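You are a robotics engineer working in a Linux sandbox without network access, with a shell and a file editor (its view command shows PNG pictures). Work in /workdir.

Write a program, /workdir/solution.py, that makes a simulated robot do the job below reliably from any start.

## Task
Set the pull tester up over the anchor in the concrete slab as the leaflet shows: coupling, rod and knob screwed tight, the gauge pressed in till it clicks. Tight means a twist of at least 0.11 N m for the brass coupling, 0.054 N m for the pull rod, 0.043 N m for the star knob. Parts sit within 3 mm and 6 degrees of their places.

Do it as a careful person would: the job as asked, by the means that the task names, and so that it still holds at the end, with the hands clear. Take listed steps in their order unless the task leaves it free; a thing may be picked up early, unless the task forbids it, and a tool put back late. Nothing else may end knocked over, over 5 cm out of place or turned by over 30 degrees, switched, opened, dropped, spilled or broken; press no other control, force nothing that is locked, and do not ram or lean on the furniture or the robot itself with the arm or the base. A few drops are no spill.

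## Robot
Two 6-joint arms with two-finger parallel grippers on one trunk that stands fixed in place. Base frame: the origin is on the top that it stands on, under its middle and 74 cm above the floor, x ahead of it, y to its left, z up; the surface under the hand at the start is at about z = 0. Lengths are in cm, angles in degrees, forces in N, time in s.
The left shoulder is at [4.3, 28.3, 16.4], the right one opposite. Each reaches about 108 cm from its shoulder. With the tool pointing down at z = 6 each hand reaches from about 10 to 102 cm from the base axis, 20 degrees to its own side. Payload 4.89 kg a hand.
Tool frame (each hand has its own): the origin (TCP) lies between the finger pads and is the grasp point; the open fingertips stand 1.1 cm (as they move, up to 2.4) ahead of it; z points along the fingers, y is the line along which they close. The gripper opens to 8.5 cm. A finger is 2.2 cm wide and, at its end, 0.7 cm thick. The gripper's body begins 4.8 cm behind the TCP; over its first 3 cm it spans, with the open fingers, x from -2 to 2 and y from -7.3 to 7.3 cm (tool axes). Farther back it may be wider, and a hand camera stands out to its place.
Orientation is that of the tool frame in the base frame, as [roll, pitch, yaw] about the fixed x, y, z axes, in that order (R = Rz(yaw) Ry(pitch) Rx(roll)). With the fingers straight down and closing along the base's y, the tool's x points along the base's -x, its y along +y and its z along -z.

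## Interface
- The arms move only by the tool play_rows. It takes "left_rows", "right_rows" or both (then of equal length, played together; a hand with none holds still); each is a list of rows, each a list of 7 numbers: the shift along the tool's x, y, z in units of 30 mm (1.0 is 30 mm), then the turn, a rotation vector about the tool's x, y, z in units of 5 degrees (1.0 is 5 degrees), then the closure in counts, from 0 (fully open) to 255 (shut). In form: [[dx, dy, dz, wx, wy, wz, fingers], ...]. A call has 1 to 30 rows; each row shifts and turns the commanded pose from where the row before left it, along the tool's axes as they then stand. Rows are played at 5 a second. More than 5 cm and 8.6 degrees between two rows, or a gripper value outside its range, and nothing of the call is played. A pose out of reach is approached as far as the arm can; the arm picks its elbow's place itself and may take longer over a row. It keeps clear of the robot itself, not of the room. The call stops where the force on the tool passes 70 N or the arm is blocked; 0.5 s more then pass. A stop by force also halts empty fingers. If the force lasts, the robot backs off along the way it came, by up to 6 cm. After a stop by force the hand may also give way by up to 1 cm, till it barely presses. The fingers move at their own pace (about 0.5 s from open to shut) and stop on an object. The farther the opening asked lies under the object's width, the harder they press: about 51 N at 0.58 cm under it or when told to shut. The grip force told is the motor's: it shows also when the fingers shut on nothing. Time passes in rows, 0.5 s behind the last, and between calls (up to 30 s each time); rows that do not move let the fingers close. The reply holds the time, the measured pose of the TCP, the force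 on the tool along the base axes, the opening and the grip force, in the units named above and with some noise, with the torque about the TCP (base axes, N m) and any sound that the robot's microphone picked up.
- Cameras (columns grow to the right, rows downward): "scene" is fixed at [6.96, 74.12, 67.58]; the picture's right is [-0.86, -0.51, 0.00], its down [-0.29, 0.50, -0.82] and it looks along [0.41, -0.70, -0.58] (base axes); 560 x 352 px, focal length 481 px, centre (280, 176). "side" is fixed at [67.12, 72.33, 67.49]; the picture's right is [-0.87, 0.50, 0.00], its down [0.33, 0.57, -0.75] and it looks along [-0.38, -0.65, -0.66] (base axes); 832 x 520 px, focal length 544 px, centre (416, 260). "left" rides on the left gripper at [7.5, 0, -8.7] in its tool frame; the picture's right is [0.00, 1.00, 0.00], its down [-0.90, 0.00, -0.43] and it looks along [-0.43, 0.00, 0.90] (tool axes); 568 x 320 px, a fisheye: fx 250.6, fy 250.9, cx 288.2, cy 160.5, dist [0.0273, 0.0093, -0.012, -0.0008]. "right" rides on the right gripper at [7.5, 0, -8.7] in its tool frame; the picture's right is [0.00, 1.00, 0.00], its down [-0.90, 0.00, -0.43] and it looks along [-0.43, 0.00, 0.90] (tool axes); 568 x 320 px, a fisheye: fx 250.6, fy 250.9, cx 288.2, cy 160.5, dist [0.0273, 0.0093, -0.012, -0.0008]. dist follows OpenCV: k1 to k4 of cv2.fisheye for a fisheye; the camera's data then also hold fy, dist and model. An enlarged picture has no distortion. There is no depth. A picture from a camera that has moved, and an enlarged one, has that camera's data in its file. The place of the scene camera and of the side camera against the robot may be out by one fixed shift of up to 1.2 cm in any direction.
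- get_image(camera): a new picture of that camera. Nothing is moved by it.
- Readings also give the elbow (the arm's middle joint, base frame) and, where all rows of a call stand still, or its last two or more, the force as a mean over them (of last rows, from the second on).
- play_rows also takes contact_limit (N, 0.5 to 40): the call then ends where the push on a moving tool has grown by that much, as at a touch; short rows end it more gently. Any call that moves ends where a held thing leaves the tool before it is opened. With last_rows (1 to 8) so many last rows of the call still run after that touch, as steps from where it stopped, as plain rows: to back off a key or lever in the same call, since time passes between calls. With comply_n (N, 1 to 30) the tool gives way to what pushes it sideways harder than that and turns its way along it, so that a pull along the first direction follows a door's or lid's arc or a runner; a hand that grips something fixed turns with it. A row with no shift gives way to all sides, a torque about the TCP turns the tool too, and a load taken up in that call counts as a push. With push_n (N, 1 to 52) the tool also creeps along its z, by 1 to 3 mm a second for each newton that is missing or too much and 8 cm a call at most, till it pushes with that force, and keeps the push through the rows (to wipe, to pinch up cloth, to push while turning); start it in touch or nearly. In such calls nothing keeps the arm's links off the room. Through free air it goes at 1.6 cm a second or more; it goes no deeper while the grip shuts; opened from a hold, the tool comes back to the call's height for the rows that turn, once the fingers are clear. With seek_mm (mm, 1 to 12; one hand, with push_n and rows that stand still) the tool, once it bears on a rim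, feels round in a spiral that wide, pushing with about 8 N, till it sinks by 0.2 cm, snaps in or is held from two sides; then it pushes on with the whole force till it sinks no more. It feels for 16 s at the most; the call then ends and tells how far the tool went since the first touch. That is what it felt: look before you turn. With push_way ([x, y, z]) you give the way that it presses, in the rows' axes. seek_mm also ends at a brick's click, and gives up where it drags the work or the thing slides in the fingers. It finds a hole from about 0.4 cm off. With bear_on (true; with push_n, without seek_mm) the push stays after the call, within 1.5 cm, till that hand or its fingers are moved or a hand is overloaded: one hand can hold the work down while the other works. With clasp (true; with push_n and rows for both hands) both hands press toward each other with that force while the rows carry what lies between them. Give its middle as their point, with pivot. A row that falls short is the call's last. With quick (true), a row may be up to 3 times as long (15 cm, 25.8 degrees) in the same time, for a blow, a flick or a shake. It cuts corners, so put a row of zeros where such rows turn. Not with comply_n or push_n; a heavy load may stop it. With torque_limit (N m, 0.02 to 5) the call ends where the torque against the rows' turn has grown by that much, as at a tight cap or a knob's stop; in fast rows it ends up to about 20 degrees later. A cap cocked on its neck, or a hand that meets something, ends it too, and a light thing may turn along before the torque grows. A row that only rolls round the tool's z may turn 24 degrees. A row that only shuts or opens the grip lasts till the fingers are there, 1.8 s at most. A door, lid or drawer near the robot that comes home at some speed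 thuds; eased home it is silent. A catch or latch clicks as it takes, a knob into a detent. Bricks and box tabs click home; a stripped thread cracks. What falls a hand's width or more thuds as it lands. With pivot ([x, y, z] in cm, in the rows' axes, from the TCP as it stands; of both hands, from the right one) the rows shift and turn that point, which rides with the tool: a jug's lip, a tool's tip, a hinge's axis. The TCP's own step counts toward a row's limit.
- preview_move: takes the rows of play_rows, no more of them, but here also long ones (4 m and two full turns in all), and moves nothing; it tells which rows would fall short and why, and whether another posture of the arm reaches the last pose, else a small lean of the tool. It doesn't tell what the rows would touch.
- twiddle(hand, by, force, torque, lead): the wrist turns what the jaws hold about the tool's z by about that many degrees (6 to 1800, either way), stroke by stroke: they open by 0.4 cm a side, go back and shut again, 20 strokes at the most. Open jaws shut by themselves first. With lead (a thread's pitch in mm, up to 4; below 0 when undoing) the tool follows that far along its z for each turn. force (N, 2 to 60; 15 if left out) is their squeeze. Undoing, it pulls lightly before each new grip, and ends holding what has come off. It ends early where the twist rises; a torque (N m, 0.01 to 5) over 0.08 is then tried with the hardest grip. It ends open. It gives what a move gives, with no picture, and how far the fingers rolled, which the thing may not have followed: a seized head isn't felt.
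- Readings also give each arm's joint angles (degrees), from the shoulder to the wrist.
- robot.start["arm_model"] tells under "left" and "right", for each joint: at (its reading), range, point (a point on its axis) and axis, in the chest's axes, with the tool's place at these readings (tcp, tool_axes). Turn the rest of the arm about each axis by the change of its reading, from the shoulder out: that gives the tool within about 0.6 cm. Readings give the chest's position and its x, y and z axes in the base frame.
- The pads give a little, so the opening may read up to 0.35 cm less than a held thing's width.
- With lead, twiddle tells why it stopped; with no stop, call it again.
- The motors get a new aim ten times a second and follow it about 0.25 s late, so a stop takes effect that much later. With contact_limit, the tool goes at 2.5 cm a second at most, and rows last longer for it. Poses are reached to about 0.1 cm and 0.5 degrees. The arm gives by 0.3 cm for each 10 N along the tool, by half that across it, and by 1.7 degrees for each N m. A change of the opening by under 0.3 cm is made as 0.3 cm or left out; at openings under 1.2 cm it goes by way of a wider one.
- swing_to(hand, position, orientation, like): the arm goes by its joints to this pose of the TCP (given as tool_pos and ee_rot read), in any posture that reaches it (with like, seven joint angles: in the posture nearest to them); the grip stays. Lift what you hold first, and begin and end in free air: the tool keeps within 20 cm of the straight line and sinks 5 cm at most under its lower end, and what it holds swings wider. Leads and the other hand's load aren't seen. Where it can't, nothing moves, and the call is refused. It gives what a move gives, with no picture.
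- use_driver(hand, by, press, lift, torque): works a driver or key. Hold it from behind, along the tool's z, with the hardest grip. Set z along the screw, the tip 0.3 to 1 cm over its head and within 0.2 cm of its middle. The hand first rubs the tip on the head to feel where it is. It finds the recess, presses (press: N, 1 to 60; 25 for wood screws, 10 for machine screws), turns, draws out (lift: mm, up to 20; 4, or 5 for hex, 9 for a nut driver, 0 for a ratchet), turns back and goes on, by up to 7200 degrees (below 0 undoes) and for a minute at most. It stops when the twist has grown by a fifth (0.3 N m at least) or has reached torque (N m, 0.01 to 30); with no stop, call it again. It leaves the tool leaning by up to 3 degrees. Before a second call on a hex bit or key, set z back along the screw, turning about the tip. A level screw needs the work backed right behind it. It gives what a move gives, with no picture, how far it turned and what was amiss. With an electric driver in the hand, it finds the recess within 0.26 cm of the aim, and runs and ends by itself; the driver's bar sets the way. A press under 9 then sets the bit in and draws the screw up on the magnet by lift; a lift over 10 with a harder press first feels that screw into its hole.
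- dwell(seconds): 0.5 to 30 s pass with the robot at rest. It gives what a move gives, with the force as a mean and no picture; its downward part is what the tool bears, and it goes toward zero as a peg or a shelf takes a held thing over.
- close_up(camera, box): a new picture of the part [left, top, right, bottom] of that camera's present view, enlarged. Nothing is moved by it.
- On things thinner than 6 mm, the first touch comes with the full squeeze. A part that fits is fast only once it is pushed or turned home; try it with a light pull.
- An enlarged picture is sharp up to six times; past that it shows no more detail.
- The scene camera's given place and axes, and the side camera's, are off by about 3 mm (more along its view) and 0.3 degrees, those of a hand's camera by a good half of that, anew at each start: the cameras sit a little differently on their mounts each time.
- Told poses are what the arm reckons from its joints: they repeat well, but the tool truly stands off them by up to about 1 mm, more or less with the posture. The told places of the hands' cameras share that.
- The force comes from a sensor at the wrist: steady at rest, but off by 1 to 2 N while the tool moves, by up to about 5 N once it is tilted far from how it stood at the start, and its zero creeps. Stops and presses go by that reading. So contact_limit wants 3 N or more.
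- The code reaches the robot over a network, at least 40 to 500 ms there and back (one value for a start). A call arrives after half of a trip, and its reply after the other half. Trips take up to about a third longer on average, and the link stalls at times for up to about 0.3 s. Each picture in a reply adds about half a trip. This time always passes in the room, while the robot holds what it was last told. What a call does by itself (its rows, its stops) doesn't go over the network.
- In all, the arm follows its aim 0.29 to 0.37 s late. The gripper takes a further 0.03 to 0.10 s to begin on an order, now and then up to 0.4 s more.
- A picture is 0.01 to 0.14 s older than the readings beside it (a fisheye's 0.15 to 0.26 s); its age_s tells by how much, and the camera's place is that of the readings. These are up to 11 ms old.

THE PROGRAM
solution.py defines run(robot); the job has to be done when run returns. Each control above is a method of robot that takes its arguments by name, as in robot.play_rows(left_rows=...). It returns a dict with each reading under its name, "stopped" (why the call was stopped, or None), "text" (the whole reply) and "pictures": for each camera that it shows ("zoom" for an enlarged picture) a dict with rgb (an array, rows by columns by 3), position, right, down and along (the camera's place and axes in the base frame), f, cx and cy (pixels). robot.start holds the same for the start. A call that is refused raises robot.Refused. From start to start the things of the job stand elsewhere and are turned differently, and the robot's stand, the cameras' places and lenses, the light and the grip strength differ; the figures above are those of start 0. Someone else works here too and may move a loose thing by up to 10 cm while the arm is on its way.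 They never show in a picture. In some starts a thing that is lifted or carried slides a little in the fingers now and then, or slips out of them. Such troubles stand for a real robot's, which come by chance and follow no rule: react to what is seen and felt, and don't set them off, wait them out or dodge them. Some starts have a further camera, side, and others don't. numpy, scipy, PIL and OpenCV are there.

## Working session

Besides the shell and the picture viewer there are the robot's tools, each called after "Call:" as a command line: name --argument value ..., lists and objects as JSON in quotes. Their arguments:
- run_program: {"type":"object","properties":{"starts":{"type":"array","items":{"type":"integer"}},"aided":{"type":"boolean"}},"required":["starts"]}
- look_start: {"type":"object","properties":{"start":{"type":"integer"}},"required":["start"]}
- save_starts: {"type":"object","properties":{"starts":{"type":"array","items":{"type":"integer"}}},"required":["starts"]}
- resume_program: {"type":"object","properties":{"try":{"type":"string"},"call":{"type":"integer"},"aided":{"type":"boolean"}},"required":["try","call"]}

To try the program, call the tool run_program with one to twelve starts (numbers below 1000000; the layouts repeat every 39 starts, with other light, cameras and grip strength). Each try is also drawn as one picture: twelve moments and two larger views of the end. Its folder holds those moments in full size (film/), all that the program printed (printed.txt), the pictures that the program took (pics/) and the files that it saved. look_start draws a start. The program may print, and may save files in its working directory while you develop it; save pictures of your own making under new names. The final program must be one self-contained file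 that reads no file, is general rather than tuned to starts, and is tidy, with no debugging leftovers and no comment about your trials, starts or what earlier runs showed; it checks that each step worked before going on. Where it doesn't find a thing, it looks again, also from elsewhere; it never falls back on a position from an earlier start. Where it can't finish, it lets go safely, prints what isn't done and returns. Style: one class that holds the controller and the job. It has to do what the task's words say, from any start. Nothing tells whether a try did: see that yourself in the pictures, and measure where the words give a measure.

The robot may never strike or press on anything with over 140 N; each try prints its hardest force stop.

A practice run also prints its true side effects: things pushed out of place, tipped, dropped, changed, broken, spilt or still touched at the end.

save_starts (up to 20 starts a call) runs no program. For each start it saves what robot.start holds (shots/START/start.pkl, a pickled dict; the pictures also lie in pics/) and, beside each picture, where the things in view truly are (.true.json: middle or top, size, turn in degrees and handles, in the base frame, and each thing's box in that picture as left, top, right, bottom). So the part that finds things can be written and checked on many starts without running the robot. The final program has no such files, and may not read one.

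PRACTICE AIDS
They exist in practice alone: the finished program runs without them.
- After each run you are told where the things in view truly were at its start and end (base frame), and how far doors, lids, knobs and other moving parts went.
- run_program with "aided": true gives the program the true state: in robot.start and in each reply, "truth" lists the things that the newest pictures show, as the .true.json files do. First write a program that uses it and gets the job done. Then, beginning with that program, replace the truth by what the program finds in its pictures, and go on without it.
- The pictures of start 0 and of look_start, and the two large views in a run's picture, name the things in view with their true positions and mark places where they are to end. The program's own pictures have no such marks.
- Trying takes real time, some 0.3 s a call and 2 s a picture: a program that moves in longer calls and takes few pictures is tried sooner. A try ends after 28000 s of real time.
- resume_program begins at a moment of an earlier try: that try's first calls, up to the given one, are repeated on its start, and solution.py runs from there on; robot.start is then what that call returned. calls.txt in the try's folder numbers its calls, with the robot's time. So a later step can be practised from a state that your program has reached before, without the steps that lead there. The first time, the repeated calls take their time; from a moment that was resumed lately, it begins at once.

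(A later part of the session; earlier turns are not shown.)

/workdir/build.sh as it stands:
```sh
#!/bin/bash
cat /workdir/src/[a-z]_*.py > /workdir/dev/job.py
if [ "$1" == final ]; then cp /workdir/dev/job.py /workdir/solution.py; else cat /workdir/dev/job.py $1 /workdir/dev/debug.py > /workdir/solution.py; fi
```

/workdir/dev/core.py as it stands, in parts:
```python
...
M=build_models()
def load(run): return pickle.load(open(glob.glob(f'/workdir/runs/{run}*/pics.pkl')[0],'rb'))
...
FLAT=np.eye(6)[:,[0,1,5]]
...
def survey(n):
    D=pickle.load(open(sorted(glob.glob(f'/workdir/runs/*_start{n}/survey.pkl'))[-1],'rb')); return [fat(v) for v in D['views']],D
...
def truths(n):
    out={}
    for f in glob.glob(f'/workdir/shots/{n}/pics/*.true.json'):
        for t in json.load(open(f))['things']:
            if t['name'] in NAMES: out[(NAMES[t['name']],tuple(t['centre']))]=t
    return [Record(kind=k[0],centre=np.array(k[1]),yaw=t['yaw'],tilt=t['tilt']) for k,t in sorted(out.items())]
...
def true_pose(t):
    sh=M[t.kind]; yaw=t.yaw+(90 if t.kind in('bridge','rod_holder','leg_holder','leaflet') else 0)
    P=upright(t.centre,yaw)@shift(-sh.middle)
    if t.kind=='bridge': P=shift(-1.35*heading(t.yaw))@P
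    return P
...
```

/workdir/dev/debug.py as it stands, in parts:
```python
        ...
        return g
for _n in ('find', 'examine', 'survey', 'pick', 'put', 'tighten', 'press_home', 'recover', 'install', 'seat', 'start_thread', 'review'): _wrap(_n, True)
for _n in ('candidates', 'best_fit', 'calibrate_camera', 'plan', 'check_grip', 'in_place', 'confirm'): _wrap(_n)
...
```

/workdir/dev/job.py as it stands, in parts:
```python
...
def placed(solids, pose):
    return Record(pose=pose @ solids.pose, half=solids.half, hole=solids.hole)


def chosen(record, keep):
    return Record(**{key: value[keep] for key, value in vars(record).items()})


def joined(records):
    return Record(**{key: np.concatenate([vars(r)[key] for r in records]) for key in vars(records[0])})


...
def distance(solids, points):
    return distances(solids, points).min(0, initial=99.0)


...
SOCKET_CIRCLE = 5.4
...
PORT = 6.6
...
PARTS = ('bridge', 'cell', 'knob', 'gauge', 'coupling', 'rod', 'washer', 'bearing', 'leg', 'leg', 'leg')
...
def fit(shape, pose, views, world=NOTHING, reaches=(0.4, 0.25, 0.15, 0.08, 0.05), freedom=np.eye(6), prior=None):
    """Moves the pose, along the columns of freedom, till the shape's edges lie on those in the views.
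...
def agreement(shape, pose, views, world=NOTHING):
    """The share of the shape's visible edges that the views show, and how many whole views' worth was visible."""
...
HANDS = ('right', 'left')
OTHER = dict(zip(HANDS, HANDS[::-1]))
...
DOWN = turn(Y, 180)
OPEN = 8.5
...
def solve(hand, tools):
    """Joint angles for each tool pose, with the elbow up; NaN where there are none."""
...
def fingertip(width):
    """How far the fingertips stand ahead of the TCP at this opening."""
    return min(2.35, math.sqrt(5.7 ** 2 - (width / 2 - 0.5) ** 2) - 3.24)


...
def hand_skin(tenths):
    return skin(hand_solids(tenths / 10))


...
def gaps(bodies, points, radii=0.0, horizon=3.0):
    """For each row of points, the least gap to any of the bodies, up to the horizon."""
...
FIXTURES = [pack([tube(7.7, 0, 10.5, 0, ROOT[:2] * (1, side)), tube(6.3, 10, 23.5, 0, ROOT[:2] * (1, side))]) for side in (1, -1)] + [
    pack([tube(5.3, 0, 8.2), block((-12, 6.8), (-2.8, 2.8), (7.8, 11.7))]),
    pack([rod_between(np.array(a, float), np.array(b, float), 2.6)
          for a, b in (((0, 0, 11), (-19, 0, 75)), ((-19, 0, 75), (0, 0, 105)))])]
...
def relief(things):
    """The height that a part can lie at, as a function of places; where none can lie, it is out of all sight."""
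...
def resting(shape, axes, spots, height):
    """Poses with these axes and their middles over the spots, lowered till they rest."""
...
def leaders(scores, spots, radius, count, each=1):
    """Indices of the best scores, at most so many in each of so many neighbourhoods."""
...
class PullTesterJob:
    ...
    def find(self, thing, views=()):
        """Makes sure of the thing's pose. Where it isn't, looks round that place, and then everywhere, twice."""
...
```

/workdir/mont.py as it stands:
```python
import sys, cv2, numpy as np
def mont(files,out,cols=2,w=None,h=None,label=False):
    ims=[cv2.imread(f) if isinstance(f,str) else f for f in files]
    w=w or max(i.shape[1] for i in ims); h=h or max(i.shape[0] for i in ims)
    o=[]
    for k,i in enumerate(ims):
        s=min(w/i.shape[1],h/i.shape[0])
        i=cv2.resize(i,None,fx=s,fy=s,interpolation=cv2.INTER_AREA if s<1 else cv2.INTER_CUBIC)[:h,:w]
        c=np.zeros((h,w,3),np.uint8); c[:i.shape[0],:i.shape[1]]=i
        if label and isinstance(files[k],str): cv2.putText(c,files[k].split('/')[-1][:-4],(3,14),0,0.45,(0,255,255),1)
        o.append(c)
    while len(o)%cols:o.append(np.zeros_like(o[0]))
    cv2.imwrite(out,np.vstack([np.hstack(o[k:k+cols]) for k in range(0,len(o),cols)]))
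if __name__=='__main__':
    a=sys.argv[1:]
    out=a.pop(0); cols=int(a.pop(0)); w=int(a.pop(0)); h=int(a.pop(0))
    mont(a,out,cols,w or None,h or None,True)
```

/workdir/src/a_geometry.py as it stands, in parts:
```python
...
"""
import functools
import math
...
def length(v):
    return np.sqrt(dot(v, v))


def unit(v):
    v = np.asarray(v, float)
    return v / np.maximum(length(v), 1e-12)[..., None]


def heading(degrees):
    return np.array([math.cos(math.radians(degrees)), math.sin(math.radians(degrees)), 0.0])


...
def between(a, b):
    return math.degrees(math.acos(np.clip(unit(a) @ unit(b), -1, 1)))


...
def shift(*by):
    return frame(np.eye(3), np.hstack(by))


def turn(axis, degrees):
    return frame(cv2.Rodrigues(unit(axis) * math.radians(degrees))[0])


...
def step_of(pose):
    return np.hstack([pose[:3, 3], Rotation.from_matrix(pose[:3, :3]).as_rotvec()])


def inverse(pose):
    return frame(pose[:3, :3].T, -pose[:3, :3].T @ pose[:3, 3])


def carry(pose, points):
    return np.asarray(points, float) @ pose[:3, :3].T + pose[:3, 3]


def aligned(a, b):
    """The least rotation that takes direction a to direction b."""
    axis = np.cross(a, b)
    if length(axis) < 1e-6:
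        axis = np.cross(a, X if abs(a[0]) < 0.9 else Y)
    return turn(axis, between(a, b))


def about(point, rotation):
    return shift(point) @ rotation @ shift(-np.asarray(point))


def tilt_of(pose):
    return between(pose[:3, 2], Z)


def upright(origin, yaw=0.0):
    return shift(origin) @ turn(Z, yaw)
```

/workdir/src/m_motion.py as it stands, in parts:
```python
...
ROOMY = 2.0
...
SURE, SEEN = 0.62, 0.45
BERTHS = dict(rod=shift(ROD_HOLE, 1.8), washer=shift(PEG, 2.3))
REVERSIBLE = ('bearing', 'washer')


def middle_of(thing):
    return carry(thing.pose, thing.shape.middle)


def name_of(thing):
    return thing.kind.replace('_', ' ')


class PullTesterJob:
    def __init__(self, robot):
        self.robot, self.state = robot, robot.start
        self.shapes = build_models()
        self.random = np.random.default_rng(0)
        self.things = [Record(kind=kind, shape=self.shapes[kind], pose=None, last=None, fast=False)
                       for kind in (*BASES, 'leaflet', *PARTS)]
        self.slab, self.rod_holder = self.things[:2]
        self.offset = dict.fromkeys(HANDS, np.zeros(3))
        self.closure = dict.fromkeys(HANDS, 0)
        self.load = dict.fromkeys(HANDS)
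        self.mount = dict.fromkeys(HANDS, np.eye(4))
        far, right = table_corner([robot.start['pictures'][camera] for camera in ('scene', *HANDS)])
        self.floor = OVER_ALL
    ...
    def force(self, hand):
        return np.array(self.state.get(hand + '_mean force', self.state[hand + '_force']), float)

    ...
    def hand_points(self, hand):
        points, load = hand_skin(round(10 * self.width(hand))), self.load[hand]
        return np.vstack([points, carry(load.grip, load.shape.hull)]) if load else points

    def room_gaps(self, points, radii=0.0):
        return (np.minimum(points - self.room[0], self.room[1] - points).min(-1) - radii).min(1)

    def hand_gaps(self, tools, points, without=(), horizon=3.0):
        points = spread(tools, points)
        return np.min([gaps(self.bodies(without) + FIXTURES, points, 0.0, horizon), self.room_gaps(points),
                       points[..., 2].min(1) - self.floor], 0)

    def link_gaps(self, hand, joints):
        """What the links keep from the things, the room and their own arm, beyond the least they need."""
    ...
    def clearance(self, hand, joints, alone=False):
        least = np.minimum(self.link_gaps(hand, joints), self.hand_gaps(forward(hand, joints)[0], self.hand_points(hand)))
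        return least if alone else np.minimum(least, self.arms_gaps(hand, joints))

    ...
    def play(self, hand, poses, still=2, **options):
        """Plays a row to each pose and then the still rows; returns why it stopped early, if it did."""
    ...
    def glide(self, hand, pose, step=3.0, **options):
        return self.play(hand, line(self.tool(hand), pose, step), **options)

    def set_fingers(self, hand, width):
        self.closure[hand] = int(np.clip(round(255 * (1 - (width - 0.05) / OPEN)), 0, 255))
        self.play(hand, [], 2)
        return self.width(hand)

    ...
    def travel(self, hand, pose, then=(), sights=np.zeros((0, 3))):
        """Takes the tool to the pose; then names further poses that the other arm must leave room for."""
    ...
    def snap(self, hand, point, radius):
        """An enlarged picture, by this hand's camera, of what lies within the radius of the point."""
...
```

```bash
cd /workdir && cat > src/g_grasps.py <<'EOF'


# ------------------------------------------------------------------------------------------ grasps

LEANS = (0, 180, *(side * lean for lean in (10, 20, 32, 45, 58, 72, 90, 110, 130, 155) for side in (1, -1)))
DEPTHS = (0.1, 0.25, 0.4, 0.6, 0.85, 1.15, 1.5)
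SPINS = np.array([turn(Z, angle) for angle in range(0, 360, 15)])


def grasps(shape):
    """The ways to take the shape: poses of the tool in its frame, and what speaks against each.

    The fingers close across the shape's axis; a lean of 0 takes it straight from its top."""
    if shape.grasps is None:
        found = []
        for rank, (width, low, high, spins) in enumerate(shape.holds):
            band, span, tip = np.linspace(low, high, 31)[:, None] * Z, high - low, fingertip(width)
            levels = np.linspace(low, high, 2 * math.ceil(span / 2.8) + 1)[1::2]
            turns, count = np.array([turn(Z, spin) for spin in spins]), len(spins)
            for lean, level, depth, aside in itertools.product(LEANS, levels, DEPTHS, (0, 0.5, -0.5)):
                pose = shift(0, 0, level) @ turn(Y, lean) @ shift(aside, 0, tip - depth) @ DOWN
                x, _, z = carry(inverse(pose), band).T
                bite = span * np.mean((np.abs(x) < 1.0) & (z < tip - 0.1) & (z > tip - 3.6))
                if bite > 0.4 * min(span, 1.6):
                    cost = (3 * max(0, 1 - bite / min(span, 2.2)) + 0.8 * (lean != 0) + abs(lean) / 60 + 1.6 * abs(aside)
                            + 0.2 * abs(depth - min(span / 2 + 0.25, 1.2)) + 1.5 * rank)
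                    facts = dict(width=width, lean=abs(lean), straight=not (lean or aside), cost=cost, family=len(found))
                    found.append(Record(pose=turns @ pose, **{key: np.full(count, value) for key, value in facts.items()}))
        shape.grasps = joined(found)
    return shape.grasps


def tightness(gap):
    """What speaks against passing something by this gap."""
    return np.where(gap > 0, 14 * np.maximum(0.5 - gap, 0) ** 2, np.inf)


def receding(pose, way, steps):
    return np.array([shift(way * step) @ pose for step in steps])
EOF
sed -i 's/^import functools$/import functools\nimport itertools/' src/a_geometry.py
cat > src/o_planning.py <<'EOF'

    # ------------------------------------------------------------------------------------ planning

    def way_out(self, hand, pose, way, width, without, carried=None):
        """How far the tool has to go this way from the pose to be in the open, and what speaks against that path."""
        tools = receding(pose, way, STEPS_OUT)
        joints = solve(hand, tools)
        count = np.argmax(np.append(np.isnan(joints).any(1) | (np.abs(joints - joints[0]).max(1) > 90), True))
        if not STEPS_OUT[:count].max(initial=0) >= 5:
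            return 0, np.inf
        tools, links = tools[:count], self.link_gaps(hand, joints[:count])
        near = self.hand_gaps(tools, hand_skin(round(10 * width)), without)
        free = self.hand_gaps(tools, hand_skin(round(10 * OPEN)) if carried is None else carried, without)
        end = np.argmax(np.minimum(np.minimum(near, free), ROOMY) * (STEPS_OUT[:count] >= 5) * (np.minimum.accumulate(links) > 0))
        if min(near[end], free[end]) < 0.7 or near[0] < 0.03 or STEPS_OUT[end] < 5:
            return 0, np.inf
        return STEPS_OUT[end], tightness(near[1:end + 1].min()) + tightness(links[:end + 1].min() / 3) / 2

    def placing(self, hand, thing, grip, width, place):
        """The best of the place's poses for a thing held like that, and the ways in and out; None if there is none."""
        tools = shift(0, 0, place.above) @ place.poses @ inverse(grip)
        joints = solve(hand, tools)
        costs = place.costs + 2 * (1 + tools[:, 2, 2]) + np.abs(joints[:, 5]) / 400
        costs[np.isnan(costs) | (tools[:, 2, 2] > -0.42)] = np.inf
        order, best = np.argsort(costs)[:min(72, np.isfinite(costs).sum())], Record(cost=np.inf)
        if len(order):
            costs[order] += tightness(self.hand_gaps(shift(0, 0, 0.25) @ tools[order], hand_skin(round(10 * (width + SLIGHT))), [thing]))
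        for index in sorted(order, key=lambda index: costs[index])[:24]:
            tool, cost = tools[index], costs[index]
            if cost >= best.cost:
                break
            if place.twist:
                turned = solve(hand, [about(place.poses[index, :3, 3], turn(Z, -place.twist * k / 4)) @ tool for k in range(5)])
                if not np.abs(np.diff(turned, axis=0)).max() < 60 or self.link_gaps(hand, turned).min() < 0:
                    continue
            rise, against = self.way_out(hand, tool, Z, width + SLIGHT, [thing], carry(grip, thing.shape.hull))
            back, also = self.way_out(hand, tool, -tool[:3, 2], width + SLIGHT, [thing])
            if cost + (against + also) / 2 < best.cost:
                best = Record(cost=cost + (against + also) / 2, pose=place.poses[index], rise=rise + place.above)
        return best if best.cost < np.inf else None

    def plan(self, thing, place, most_lean):
        """The best hand and grasp for taking the thing to the place; None if there is none."""
        options, own = grasps(thing.shape), [placed(thing.shape.solids, np.eye(4))]
        options = chosen(options, options.straight if place.twist else options.lean <= most_lean)
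        tools = thing.pose @ options.pose
        joints = {hand: solve(hand, tools) for hand in HANDS}
        costs = options.cost + 2 * (1 + tools[:, 2, 2])
        order = np.nonzero((tools[:, 2, 2] < -0.4) & ~(np.isnan(joints['left']) & np.isnan(joints['right'])).any(1))[0]
        queue = [(costs[index], 0, index, None) for index in order]
        heapq.heapify(queue)
        placings = {}
        while queue:
            cost, stage, index, facts = heapq.heappop(queue)
            tool, width, grip = tools[index], options.width[index], inverse(options.pose[index])
            if stage == 0:
                snug = gaps(own, carry(options.pose[index], hand_skin(round(10 * width) + 4))[None])[0] > 0.08
                for spare in SPARES * bool(snug):
                    gap = self.hand_gaps(receding(tool, -tool[:3, 2], (0, 0.25)), hand_skin(round(10 * (width + spare))))
                    for hand in HANDS:
                        turning = np.abs(joints[hand][index, 5]) / 400 + 0.3 * (hand != self.active)
                        if gap[0] > 0.03 and gap[1] > 0 and turning >= 0:
                            heapq.heappush(queue, (cost + turning + tightness(gap[1]), 1, index, (hand, spare)))
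                    if gap[1] > 0.45 or gap[0] < -0.4:
                        break
            elif stage == 1:
                hand, spare = facts
                key = hand, options.family[index], index * (thing.shape.period > 60)
                if placings.get(key, True) is None:
                    continue
                stand, against = self.way_out(hand, tool, -tool[:3, 2], width + spare, ())
                if against == np.inf:
                    continue
                lifts = [(*self.way_out(hand, tool, way, width, [thing], carry(grip, thing.shape.hull)), way)
                         for way in (Z, unit(Z - tool[:3, 2]), -tool[:3, 2])]
                lift, also, way = min(lifts, key=lambda lift: lift[1] + 3 * (1 - lift[2][2]))
                if also < np.inf and key not in placings:
                    placings[key] = self.placing(hand, thing, grip, width, place)
                if also < np.inf and placings[key]:
                    heapq.heappush(queue, (cost + (against + also) / 2 + placings[key].cost, 2, index,
                                           (hand, spare, stand, tuple(lift * way))))
            else:
                hand, spare, stand, lift = facts
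                return Record(hand=hand, grasp=options.pose[index], width=width, spare=spare, stand=stand,
                              lift=np.array(lift), cost=cost, lean=options.lean[index], place=place)
        return None

    def free_place(self, thing, tilt):
        """Where to set the thing down with that tilt, in the open, so that it can be taken anew."""
        spots = self.spots(2.5)
        room = np.minimum(distance(joined([self.world([thing]), *FIXTURES]), spots + 2 * Z) - thing.shape.radius,
                          self.room_gaps(spots[:, None] + 30 * Z) - 8)
        merits = np.minimum(room, 9) - 0.05 * length(spots - self.slab.pose[:3, 3]) - 99 * (spots[:, 0] < 12)
        best = leaders(merits, spots, 12, 4)
        rolls = [np.eye(4)] if not tilt else [turn(Z, 30) @ spin for spin in SPINS[::max(1, thing.shape.period % 120 // 15)]]
        axes = np.array([spin @ turn(Y, tilt) @ roll for spin in SPINS[::2 if tilt else 1] for roll in rolls])[:, :3, :3]
        poses = resting(thing.shape, np.tile(axes, (len(best), 1, 1)), np.repeat(spots[best], len(axes), 0), relief([]))
        return place_of(poses, costs=np.repeat(merits.max() - merits[best], len(axes)) / 3, above=0.1)

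    def plan_for(self, thing, seat):
        """How to take the thing to its seat or, if no one grip serves for that, to where it lies handier."""
        tilt = tilt_of(thing.pose)
        direct = self.plan(thing, seat, 50) if tilt < 115 else None
        if direct and direct.cost < 7:
            return direct
        berth = place_of(self.rod_holder.pose @ BERTHS['rod'] @ SPINS, entry=1.0, slack=0.6)
        plan = self.plan(thing, berth if thing.kind == 'rod' else self.free_place(thing, 0), 60) if tilt < 125 else None
        if direct and (not plan or direct.cost < plan.cost + 3):
            return direct
        return (plan or self.plan(thing, self.free_place(thing, thing.shape.side), 155)
                or self.plan(thing, self.free_place(thing, tilt), 180))
EOF
cat > src/p_handling.py <<'EOF'

    # ------------------------------------------------------------------------------------ handling

    def confirm(self, thing, hand):
        """One picture from where the hand is; if it shows the thing about where it is thought to be, how far off."""
        view, world = self.snap(hand, middle_of(thing), thing.shape.radius + 2), self.world([thing])
        pose = fit(thing.shape, thing.pose, [view], world, freedom=FLAT[:, :3 if thing.shape.period else 2])
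        merit, shown = agreement(thing.shape, pose, [view], world)
        return pose if merit > SEEN and shown > 0.3 else None

    def pick(self, thing, plan):
        hand, tool = plan.hand, thing.pose @ plan.grasp
        self.travel(hand, tool @ shift(0, 0, -plan.stand), [tool, shift(plan.lift) @ tool])
        seen = self.confirm(thing, hand)
        if seen is None or length(seen[:3, 3] - thing.pose[:3, 3]) > 0.35:
            raise RuntimeError(f'the {name_of(thing)} is no longer where it was')
        thing.pose, tool = seen, seen @ plan.grasp
        self.set_fingers(hand, plan.width + plan.spare)
        self.glide(hand, tool @ shift(0, 0, -3.5), 1.0, still=0, contact_limit=6)
        if not self.state['stopped']:
            self.glide(hand, tool, 0.4, contact_limit=5)
        if length(self.tool(hand)[:3, 3] - tool[:3, 3]) > 0.3:
            raise RuntimeError(f'the fingers met something on their way to the {name_of(thing)}')
        if not -0.75 < self.set_fingers(hand, 0) - plan.width < 0.35:
            self.set_fingers(hand, max(plan.width, self.width(hand)) + plan.spare)
            raise RuntimeError(f'the fingers missed the {name_of(thing)}')
        grip = inverse(self.tool(hand)) @ thing.pose
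        centre = carry(grip, thing.shape.middle[2] * Z)
        thing.grip = shift(-centre[1] * Y) @ about(centre, aligned(grip[:3, 2], unit(grip[:3, 2] * (1, 0, 1)))) @ grip
        thing.width, thing.fast, self.load[hand] = self.width(hand), False, thing
        raised = shift(plan.lift) @ self.tool(hand)
        if self.glide(hand, shift(unit(plan.lift) * 2.5) @ self.tool(hand), 0.5, still=0, contact_limit=15) or self.glide(hand, raised, 2):
            raise RuntimeError(f'the {name_of(thing)} did not come up')

    def holds(self, hand):
        return abs(self.width(hand) - self.load[hand].width) < 0.65

    def check_grip(self, hand):
        """Sees how the held thing sits between the fingers now; it may have slid or turned there."""
        thing, tool = self.load[hand], self.tool(hand)
        if not self.holds(hand):
            raise RuntimeError(f'the {name_of(thing)} slipped out of the fingers')
        shape, expected, world = thing.shape, tool @ thing.grip, self.world()
        views = [self.snap(hand, carry(expected, shape.middle), shape.radius + 1.5)]
        pinch = carry(tool, (0, 0, fingertip(thing.width) - 0.8))

        def settled(start, play):
            """A fit that keeps near the expected pose, by so much along and about the tool's axes."""
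            def prior(pose, centre):
                back = step_of(shift(-centre) @ expected @ inverse(pose) @ shift(centre))
                rows = np.kron(np.eye(2), tool[:3, :3].T) * 0.009 / np.array(play)[:, None]
                return rows, rows @ back
            spin = np.outer(np.hstack([0, 0, 0, expected[:3, 2]]), [1] * bool(shape.period))
            freedom = np.hstack([np.eye(6, 3), np.hstack([0, 0, 0, tool[:3, 1]])[:, None], spin])
            pose = fit(shape, start, views, world, freedom=freedom, prior=prior)
            return pose, agreement(shape, pose, views, world)[0]

        pose, merit = settled(expected, (0.15, 0.06, 0.06, 0.03, 0.03, 0.03))
        starts = [expected] if merit > SURE else [shift(slide) @ about(pinch, turn(tool[:3, 1], swing)) @ expected
                                                  for slide in (0 * Z, -0.5 * Z, -1.1 * Z) for swing in (0, 9, -9, 20, -20)]
        slid, better = max((settled(start, (1, 0.06, 1, 0.3, 0.3, 0.3)) for start in starts), key=lambda found: found[1])
        if max(merit, better) < 0.35:
            raise RuntimeError(f'the {name_of(thing)} can not be made out in the fingers')
        thing.grip = inverse(tool) @ (slid if better > merit + 0.07 else pose)
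        return merit, better, step_of(inverse(tool) @ expected), step_of(inverse(tool) @ pose), step_of(inverse(tool) @ slid)

    def put(self, hand, place):
        """Takes the held thing over the place and lowers it till it sits there; returns the pose it was meant for."""
        thing = self.load[hand]
        way = self.placing(hand, thing, thing.grip, thing.width, place)
        if way is None:
            return None

        def over(height):
            return shift(0, 0, height) @ way.pose @ inverse(thing.grip)

        self.travel(hand, over(way.rise), [over(0)])
        self.check_grip(hand)
        if self.glide(hand, over(place.entry + 1.0), 1.0, contact_limit=6):
            raise RuntimeError(f'the {name_of(thing)} met something over its place')
        self.check_grip(hand)
        self.glide(hand, over(place.entry + 0.5), 0.5, contact_limit=6)
        self.glide(hand, over(place.entry + 0.4), 0.5, contact_limit=6)
        self.seat(hand, over(0)[2, 3], place.slack)
        return way.pose

    def seat(self, hand, level, slack):
        """Lowers the tool to that level; where what it holds bears on a rim before, feels round for the way in."""
        for attempt in range(3):
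            if attempt:
                self.play(hand, [], 4, push_n=10, seek_mm=2 + attempt, push_way=(-self.tool(hand)[2, :3]).tolist())
            tool = self.tool(hand)
            self.glide(hand, shift(0, 0, level - 0.35 - tool[2, 3]) @ tool, 0.25, contact_limit=5)
            if not self.holds(hand):
                break
            if self.tool(hand)[2, 3] < level + slack:
                return
        raise RuntimeError(f'the {name_of(self.load[hand])} did not go into its place')

    def let_go(self, hand, spare=SLIGHT):
        thing, self.load[hand] = self.load[hand], None
        thing.pose = self.tool(hand) @ thing.grip
        self.set_fingers(hand, thing.width + spare)

    def withdraw(self, hand):
        """Takes the hand into the open, back along its fingers or straight up, and opens it if it is empty."""
        tool, thing = self.tool(hand), self.load[hand]
        if self.clearance(hand, self.joints(hand), alone=True)[0] < 1:
            paths = [receding(tool, way, STEPS_OUT[2:]) for way in ([Z] if thing else [-tool[:3, 2], Z])]
            points = self.hand_points(hand) if thing else np.vstack([self.hand_points(hand), hand_skin(round(10 * OPEN))])
            path = max(paths, key=lambda path: min(self.hand_gaps(path, self.hand_points(hand)).min(), 0.1))
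            path = path[np.logical_and.accumulate(~np.isnan(solve(hand, path)).any(1))]
            if len(path):
                self.glide(hand, path[0], 0.5, still=0)
                self.glide(hand, path[np.argmax(self.hand_gaps(path, points, horizon=ROOMY + 1))], 1.0, contact_limit=15)
        if not thing and self.closure[hand]:
            self.set_fingers(hand, OPEN + 1)

    def recover(self):
        """Sorts out what the hands still hold, and takes them into the open."""
        for hand in HANDS:
            thing = self.load[hand]
            if thing:
                self.play(hand, [], 3)
                if not self.holds(hand):
                    thing.pose, thing.last, self.load[hand] = None, self.tool(hand)[:3, 3], None
            self.withdraw(hand)

    # ----------------------------------------------------------------------------------- fastening

    def start_thread(self, hand):
        """Gives the held part its first half turn without letting go, and tries with a light pull that it has caught."""
        start, thing = self.tool(hand), self.load[hand]
        foot = (start @ thing.grip)[:3, 3]
        self.play(hand, [shift(0, 0, -PITCH * angle / 360) @ about(foot, turn(Z, -angle)) @ start
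                         for angle in np.linspace(0, FIRST_TURN, 21)[1:]], 3)
        turned, pressing = self.tool(hand), self.force(hand)[2]
        self.glide(hand, shift(0, 0, 0.03 * max(pressing - thing.weight, 0) + 0.2) @ turned, 0.1, still=4)
        pull = thing.weight - self.force(hand)[2]
        if pull < 2.5:
            raise RuntimeError(f'the {name_of(thing)}\'s thread did not catch')
        self.glide(hand, shift(0, 0, -0.03 * pull) @ self.tool(hand), 0.1)
        return pressing, pull

    def tighten(self, hand, thing, seat):
        """Screws the part that stands between the open fingers down till the twist rises."""
        tool = self.tool(hand)
        self.glide(hand, shift((seat.poses[0] - tool)[:2, 3], 0) @ about(tool[:3, 3], aligned(tool[:3, 2], -Z)) @ tool, 0.3)
        for _ in range(5):
            self.state = self.robot.twiddle(hand=hand, by=1800, force=20, torque=TWISTS[thing.kind], lead=10 * PITCH)
            self.closure[hand] = closure_for(self.width(hand))
            if self.state['stopped']:
                break
        thing.pose, thing.fast = seat.poses[0], 'twist' in (self.state['stopped'] or '')
        if not thing.fast:
            raise RuntimeError(f'the {name_of(thing)} did not come tight')

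    def press_home(self, hand, pushes):
        """Pushes down ever harder till the click is heard; says whether it was."""
        for push in pushes:
            self.play(hand, [], 5, push_n=push, push_way=(-self.tool(hand)[2, :3]).tolist())
            if clicked(self.state):
                return True
        return False

    def fasten(self, thing, seat):
        """Comes over a part that sits loose in its seat, and screws it tight or presses it home."""
        width, low, _, _ = thing.shape.holds[0]
        if not seat.twist:
            width, low = 0, thing.shape.height
        grip = inverse(shift(0, 0, low + 0.3 + fingertip(width)) @ DOWN)
        there = place_of(upright(thing.pose[:3, 3]) @ SPINS)
        for hand in (self.active, OTHER[self.active]):
            way = self.placing(hand, thing, grip, max(width, 2 * thing.shape.radius * (thing.kind == 'knob')), there)
            if way:
                tool = way.pose @ inverse(grip)
                self.travel(hand, shift(0, 0, way.rise) @ tool, [tool])
                self.set_fingers(hand, width and width + 2.0)
                if self.glide(hand, tool, 0.5, contact_limit=6) and seat.twist:
                    raise RuntimeError(f'the fingers met something on their way to the {name_of(thing)}')
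                if seat.twist:
                    self.tighten(hand, thing, seat)
                else:
                    thing.fast = self.press_home(hand, (12, 22, 32, 42, 52))
                return self.withdraw(hand)
        raise RuntimeError(f'no hand gets at the {name_of(thing)}')

    # ------------------------------------------------------------------------------------- the job

    def seat_of(self, thing):
        """The place that the leaflet gives the part."""
        height, entry, slack = SEATS[thing.kind]
        pose, spins = self.slab.pose @ shift(0, 0, height), SPINS
        if thing.kind == 'leg':
            legs = [id(other) for other in self.things if other.kind == 'leg']
            pose = pose @ shift(SOCKET_CIRCLE * heading(120 * legs.index(id(thing))))
        elif thing.kind == 'gauge':
            pose = upright(carry(self.part('cell').pose, PORT * X) * (1, 1, 0) + height * Z)
        elif thing.kind == 'cell':
            spins = turn(Z, -90)[None]
        elif thing.kind == 'bridge':
            spins = SPINS[::8]
        return place_of(pose @ spins, entry=entry, slack=slack, above=0.35 * (thing.kind in REVERSIBLE),
                        twist=FIRST_TURN * (thing.kind in TWISTS))

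    def part(self, kind):
        return next(thing for thing in self.things if thing.kind == kind)

    def height_in(self, thing, seat):
        """How far the thing stands over its seat, if it is in line with it."""
        off = thing.pose[:3, 3] - seat.poses[0, :3, 3]
        askew = thing.shape.period > 60 and min(between(thing.pose[:3, 0], pose[:3, 0]) for pose in seat.poses) > 4.5
        return np.inf if length(off[:2]) > 0.28 or tilt_of(thing.pose) > 6 or askew else off[2]

    def set_down(self, hand):
        thing = self.load[hand]
        for tilt in (0, thing.shape.side, 180):
            if self.put(hand, self.free_place(thing, tilt)) is not None:
                self.let_go(hand)
                return self.withdraw(hand)
        raise RuntimeError(f'there is no place to set the {name_of(thing)} down')

    def deliver(self, hand, place, seat):
        """Takes the held part to the place, and makes it fast if that is its seat."""
        thing = self.load[hand]
        if self.put(hand, place) is None:
            return self.set_down(hand)
        if place is seat and seat.twist:
            self.start_thread(hand)
            self.let_go(hand, 0.9)
            self.tighten(hand, thing, seat)
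        elif place is seat and thing.kind == 'gauge':
            thing.fast = self.press_home(hand, (10, 17, 24, 31))
            self.let_go(hand)
        else:
            self.let_go(hand)
        if place is seat:
            thing.pose = min(seat.poses, key=lambda pose: between(pose[:3, 0], thing.pose[:3, 0]))
        return self.withdraw(hand)

    def advance(self, thing, seat):
        """Brings the part one step nearer to sitting in its seat; says whether it does so already."""
        for hand in HANDS:
            if self.load[hand]:
                self.deliver(hand, seat, seat) if self.load[hand] is thing else self.set_down(hand)
                return False
        self.find(thing)
        height = self.height_in(thing, seat)
        if (seat.twist or thing.kind == 'gauge') and not thing.fast and height < seat.slack:
            self.fasten(thing, seat)
        elif height < 0.25:
            return True
        else:
            plan = self.plan_for(thing, seat)
            if plan is None:
                raise RuntimeError(f'no hand gets at the {name_of(thing)}')
            self.pick(thing, plan)
            self.deliver(plan.hand, plan.place, seat)
        return False

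    def install(self, thing):
        if thing.kind == 'gauge':
            self.find(self.part('cell'))
        for _ in range(12):
            try:
                if self.advance(thing, self.seat_of(thing)):
                    return
            except (RuntimeError, self.robot.Refused) as trouble:
                print(f'Trying again: {trouble}.')
                self.recover()
        raise RuntimeError(f'the {name_of(thing)} could not be fitted')

    def run(self):
        steps = [thing for kind in SEATS for thing in self.things if thing.kind == kind]
        try:
            self.survey()
            while steps:
                self.install(steps[0])
                del steps[0]
            print('The pull tester is set up.')
        except (RuntimeError, self.robot.Refused) as trouble:
            print(f'Stopped: {trouble}. Not fitted: {", ".join(map(name_of, steps))}.')


def run(robot):
    PullTesterJob(robot).run()
EOF
python3 - <<'EOF'
p='/workdir/src/m_motion.py'; s=open(p).read()
s=s.replace("""REVERSIBLE = ('bearing', 'washer')
""","""REVERSIBLE = ('bearing', 'washer')
SPARES, SLIGHT = (1.3, 0.8), 0.9
STEPS_OUT = np.array([0, 0.25, 0.8, 1.5, 2.5, 3.7, 5, 6.5, 8, 10, 12, 14, 16, 18, 20])

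# In the leaflet's order: each part's height in its seat, and how far over that it first meets it and may come to rest.
SEATS = dict(coupling=(6.8, 1.0, 0.85), rod=(9.2, 1.0, 1.15), leg=(7.0, 1.45, 0.4), bridge=(12.45, 7.4, 0.3),
             cell=(14.62, 5.25, 0.4), bearing=(17.42, 2.45, 0.7), washer=(18.52, 1.35, 0.7), knob=(18.85, 1.0, 1.15),
             gauge=(15.8, 1.3, 1.0))
TWISTS = dict(coupling=0.22, rod=0.12, knob=0.1)
PITCH, FIRST_TURN = 0.175, 150


def place_of(poses, costs=0.0, entry=0.0, slack=0.6, above=0.0, twist=0):
    \"\"\"Where a thing may be put: it is let go at most above over one of the poses, or screwed on by the twist first.\"\"\"
    return Record(poses=poses, costs=costs, entry=entry, slack=slack, above=above, twist=twist)


def closure_for(width):
    return int(np.clip(round(255 * (1 - (width - 0.05) / OPEN)), 0, 255))


def clicked(reply):
    return any(sound in line for line in reply['text'].splitlines() if 'heard' in line for sound in ('snap', 'click'))
""")
s=s.replace("self.closure[hand] = int(np.clip(round(255 * (1 - (width - 0.05) / OPEN)), 0, 255))","self.closure[hand] = closure_for(width)")
open(p,'w').write(s)
p='/workdir/src/p_handling.py'; s=open(p).read()
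s=s.replace("""        self.glide(hand, over(place.entry + 0.4), 0.5, contact_limit=6)
""","""        self.glide(hand, over(place.entry + 0.4), 0.5, still=3, contact_limit=6)
        thing.weight = self.force(hand)[2]
""")
open(p,'w').write(s)
EOF
sed -i 's/^import functools$/import functools\nimport heapq/' src/a_geometry.py
sed -i "s/'find', 'examine', 'survey'/'find', 'examine', 'fasten', 'deliver', 'survey'/" dev/debug.py
./build.sh; cd dev; cat > p1.py <<'EOF'
from core import *
class R: pass
def offline(n):
    """job with survey-found poses for bases and truth-checked poses for parts"""
    rb=R(); rb.start=start(n); J=PullTesterJob(rb); J.floor=0.0; T=truths(n)
    found=pickle.load(open(f'/workdir/v/all{n}.pkl','rb')); legs=[t for t in T if t.kind=='leg']
    for t,(k,P) in zip(J.things,found):
        t.shape=M[k]; tt=[x for x in T if x.kind==k]
        if k=='leg':
            x=legs.pop(); P=true_pose(x) if x.tilt<2 else min([p for kk,p in found if kk=='leg'],key=lambda p:length(carry(p,M['leg'].middle)-x.centre))
        elif k in PARTS and tt[0].tilt<2: P=true_pose(tt[0]); P[2,3]=round(P[2,3]/0.1)*0.1 if k in BERTHS else 1.4*round(P[2,3]/1.4)
        elif k=='cell' and P[2,2]<0: P=P@about(M[k].middle,turn(X,180))
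        t.pose=P
    for k in BERTHS: J.part(k).pose=J.rod_holder.pose@BERTHS[k]
    return J
if __name__=='__main__':
  for n in map(int,sys.argv[1:]):
    J=offline(n); out=f'{n}:'
    for t in [t for k in SEATS for t in J.things if t.kind==k]:
        seat=J.seat_of(t); t0=time.process_time(); p=J.plan_for(t,seat)
        out+=f" {t.kind[:3]}"+(f"({tilt_of(t.pose):.0f})" if tilt_of(t.pose)>2 else '')+(f" {p.hand[0]}{p.cost:.1f}"+(f"L{p.lean}" if p.lean else '')+('' if p.place is seat else f'>{tilt_of(p.place.poses[0]):.0f}') if p else ' NONE')+(f" {time.process_time()-t0:.0f}s" if time.process_time()-t0>4 else '')
        t.pose=seat.poses[0]
    print(out,flush=True)
EOF
timeout 500 python3 p1.py 3 0
```

```text
3: cou r0.0 rod r0.0 leg r0.0 leg r0.1 leg r0.1 bri r0.9 cel(6) r0.3 bea r0.9 was r0.0 kno r0.0 gau l0.4
0: cou l0.4 rod r0.0 leg r0.0 leg r0.1 leg r0.0 bri r0.9 cel(6) r0.3 bea l1.1 was r0.0 kno r0.2 gau r0.1
```

```bash
cd /workdir; ls; ls src dev; wc -l src/*; cat build.sh
```

```text
__pycache__
build.sh
dev
mont.py
pics
runs
sheet.py
shots
solution.py
src
start0
v
dev:
__pycache__
base.py
core.py
debug.py
grid.py
job.py
p1.py
s1.py
s10.py
s11.py
s12.py
s2.py
s3.py
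s4.py
s5.py
s6.py
s7.py
s8.py
s9.py
show.py
t1.py
t2.py
t3.py
t4.py
t5.py
x1.py

src:
a_geometry.py
b_shapes.py
c_models.py
d_vision.py
e_arms.py
f_search.py
g_grasps.py
m_motion.py
n_finding.py
o_planning.py
p_handling.py
   99 src/a_geometry.py
  170 src/b_shapes.py
   84 src/c_models.py
  199 src/d_vision.py
  157 src/e_arms.py
  207 src/f_search.py
   39 src/g_grasps.py
  272 src/m_motion.py
  138 src/n_finding.py
  111 src/o_planning.py
  287 src/p_handling.py
 1763 total
#!/bin/bash
cat /workdir/src/[a-z]_*.py > /workdir/dev/job.py
if [ "$1" == final ]; then cp /workdir/dev/job.py /workdir/solution.py; else cat /workdir/dev/job.py $1 /workdir/dev/debug.py > /workdir/solution.py; fi
```

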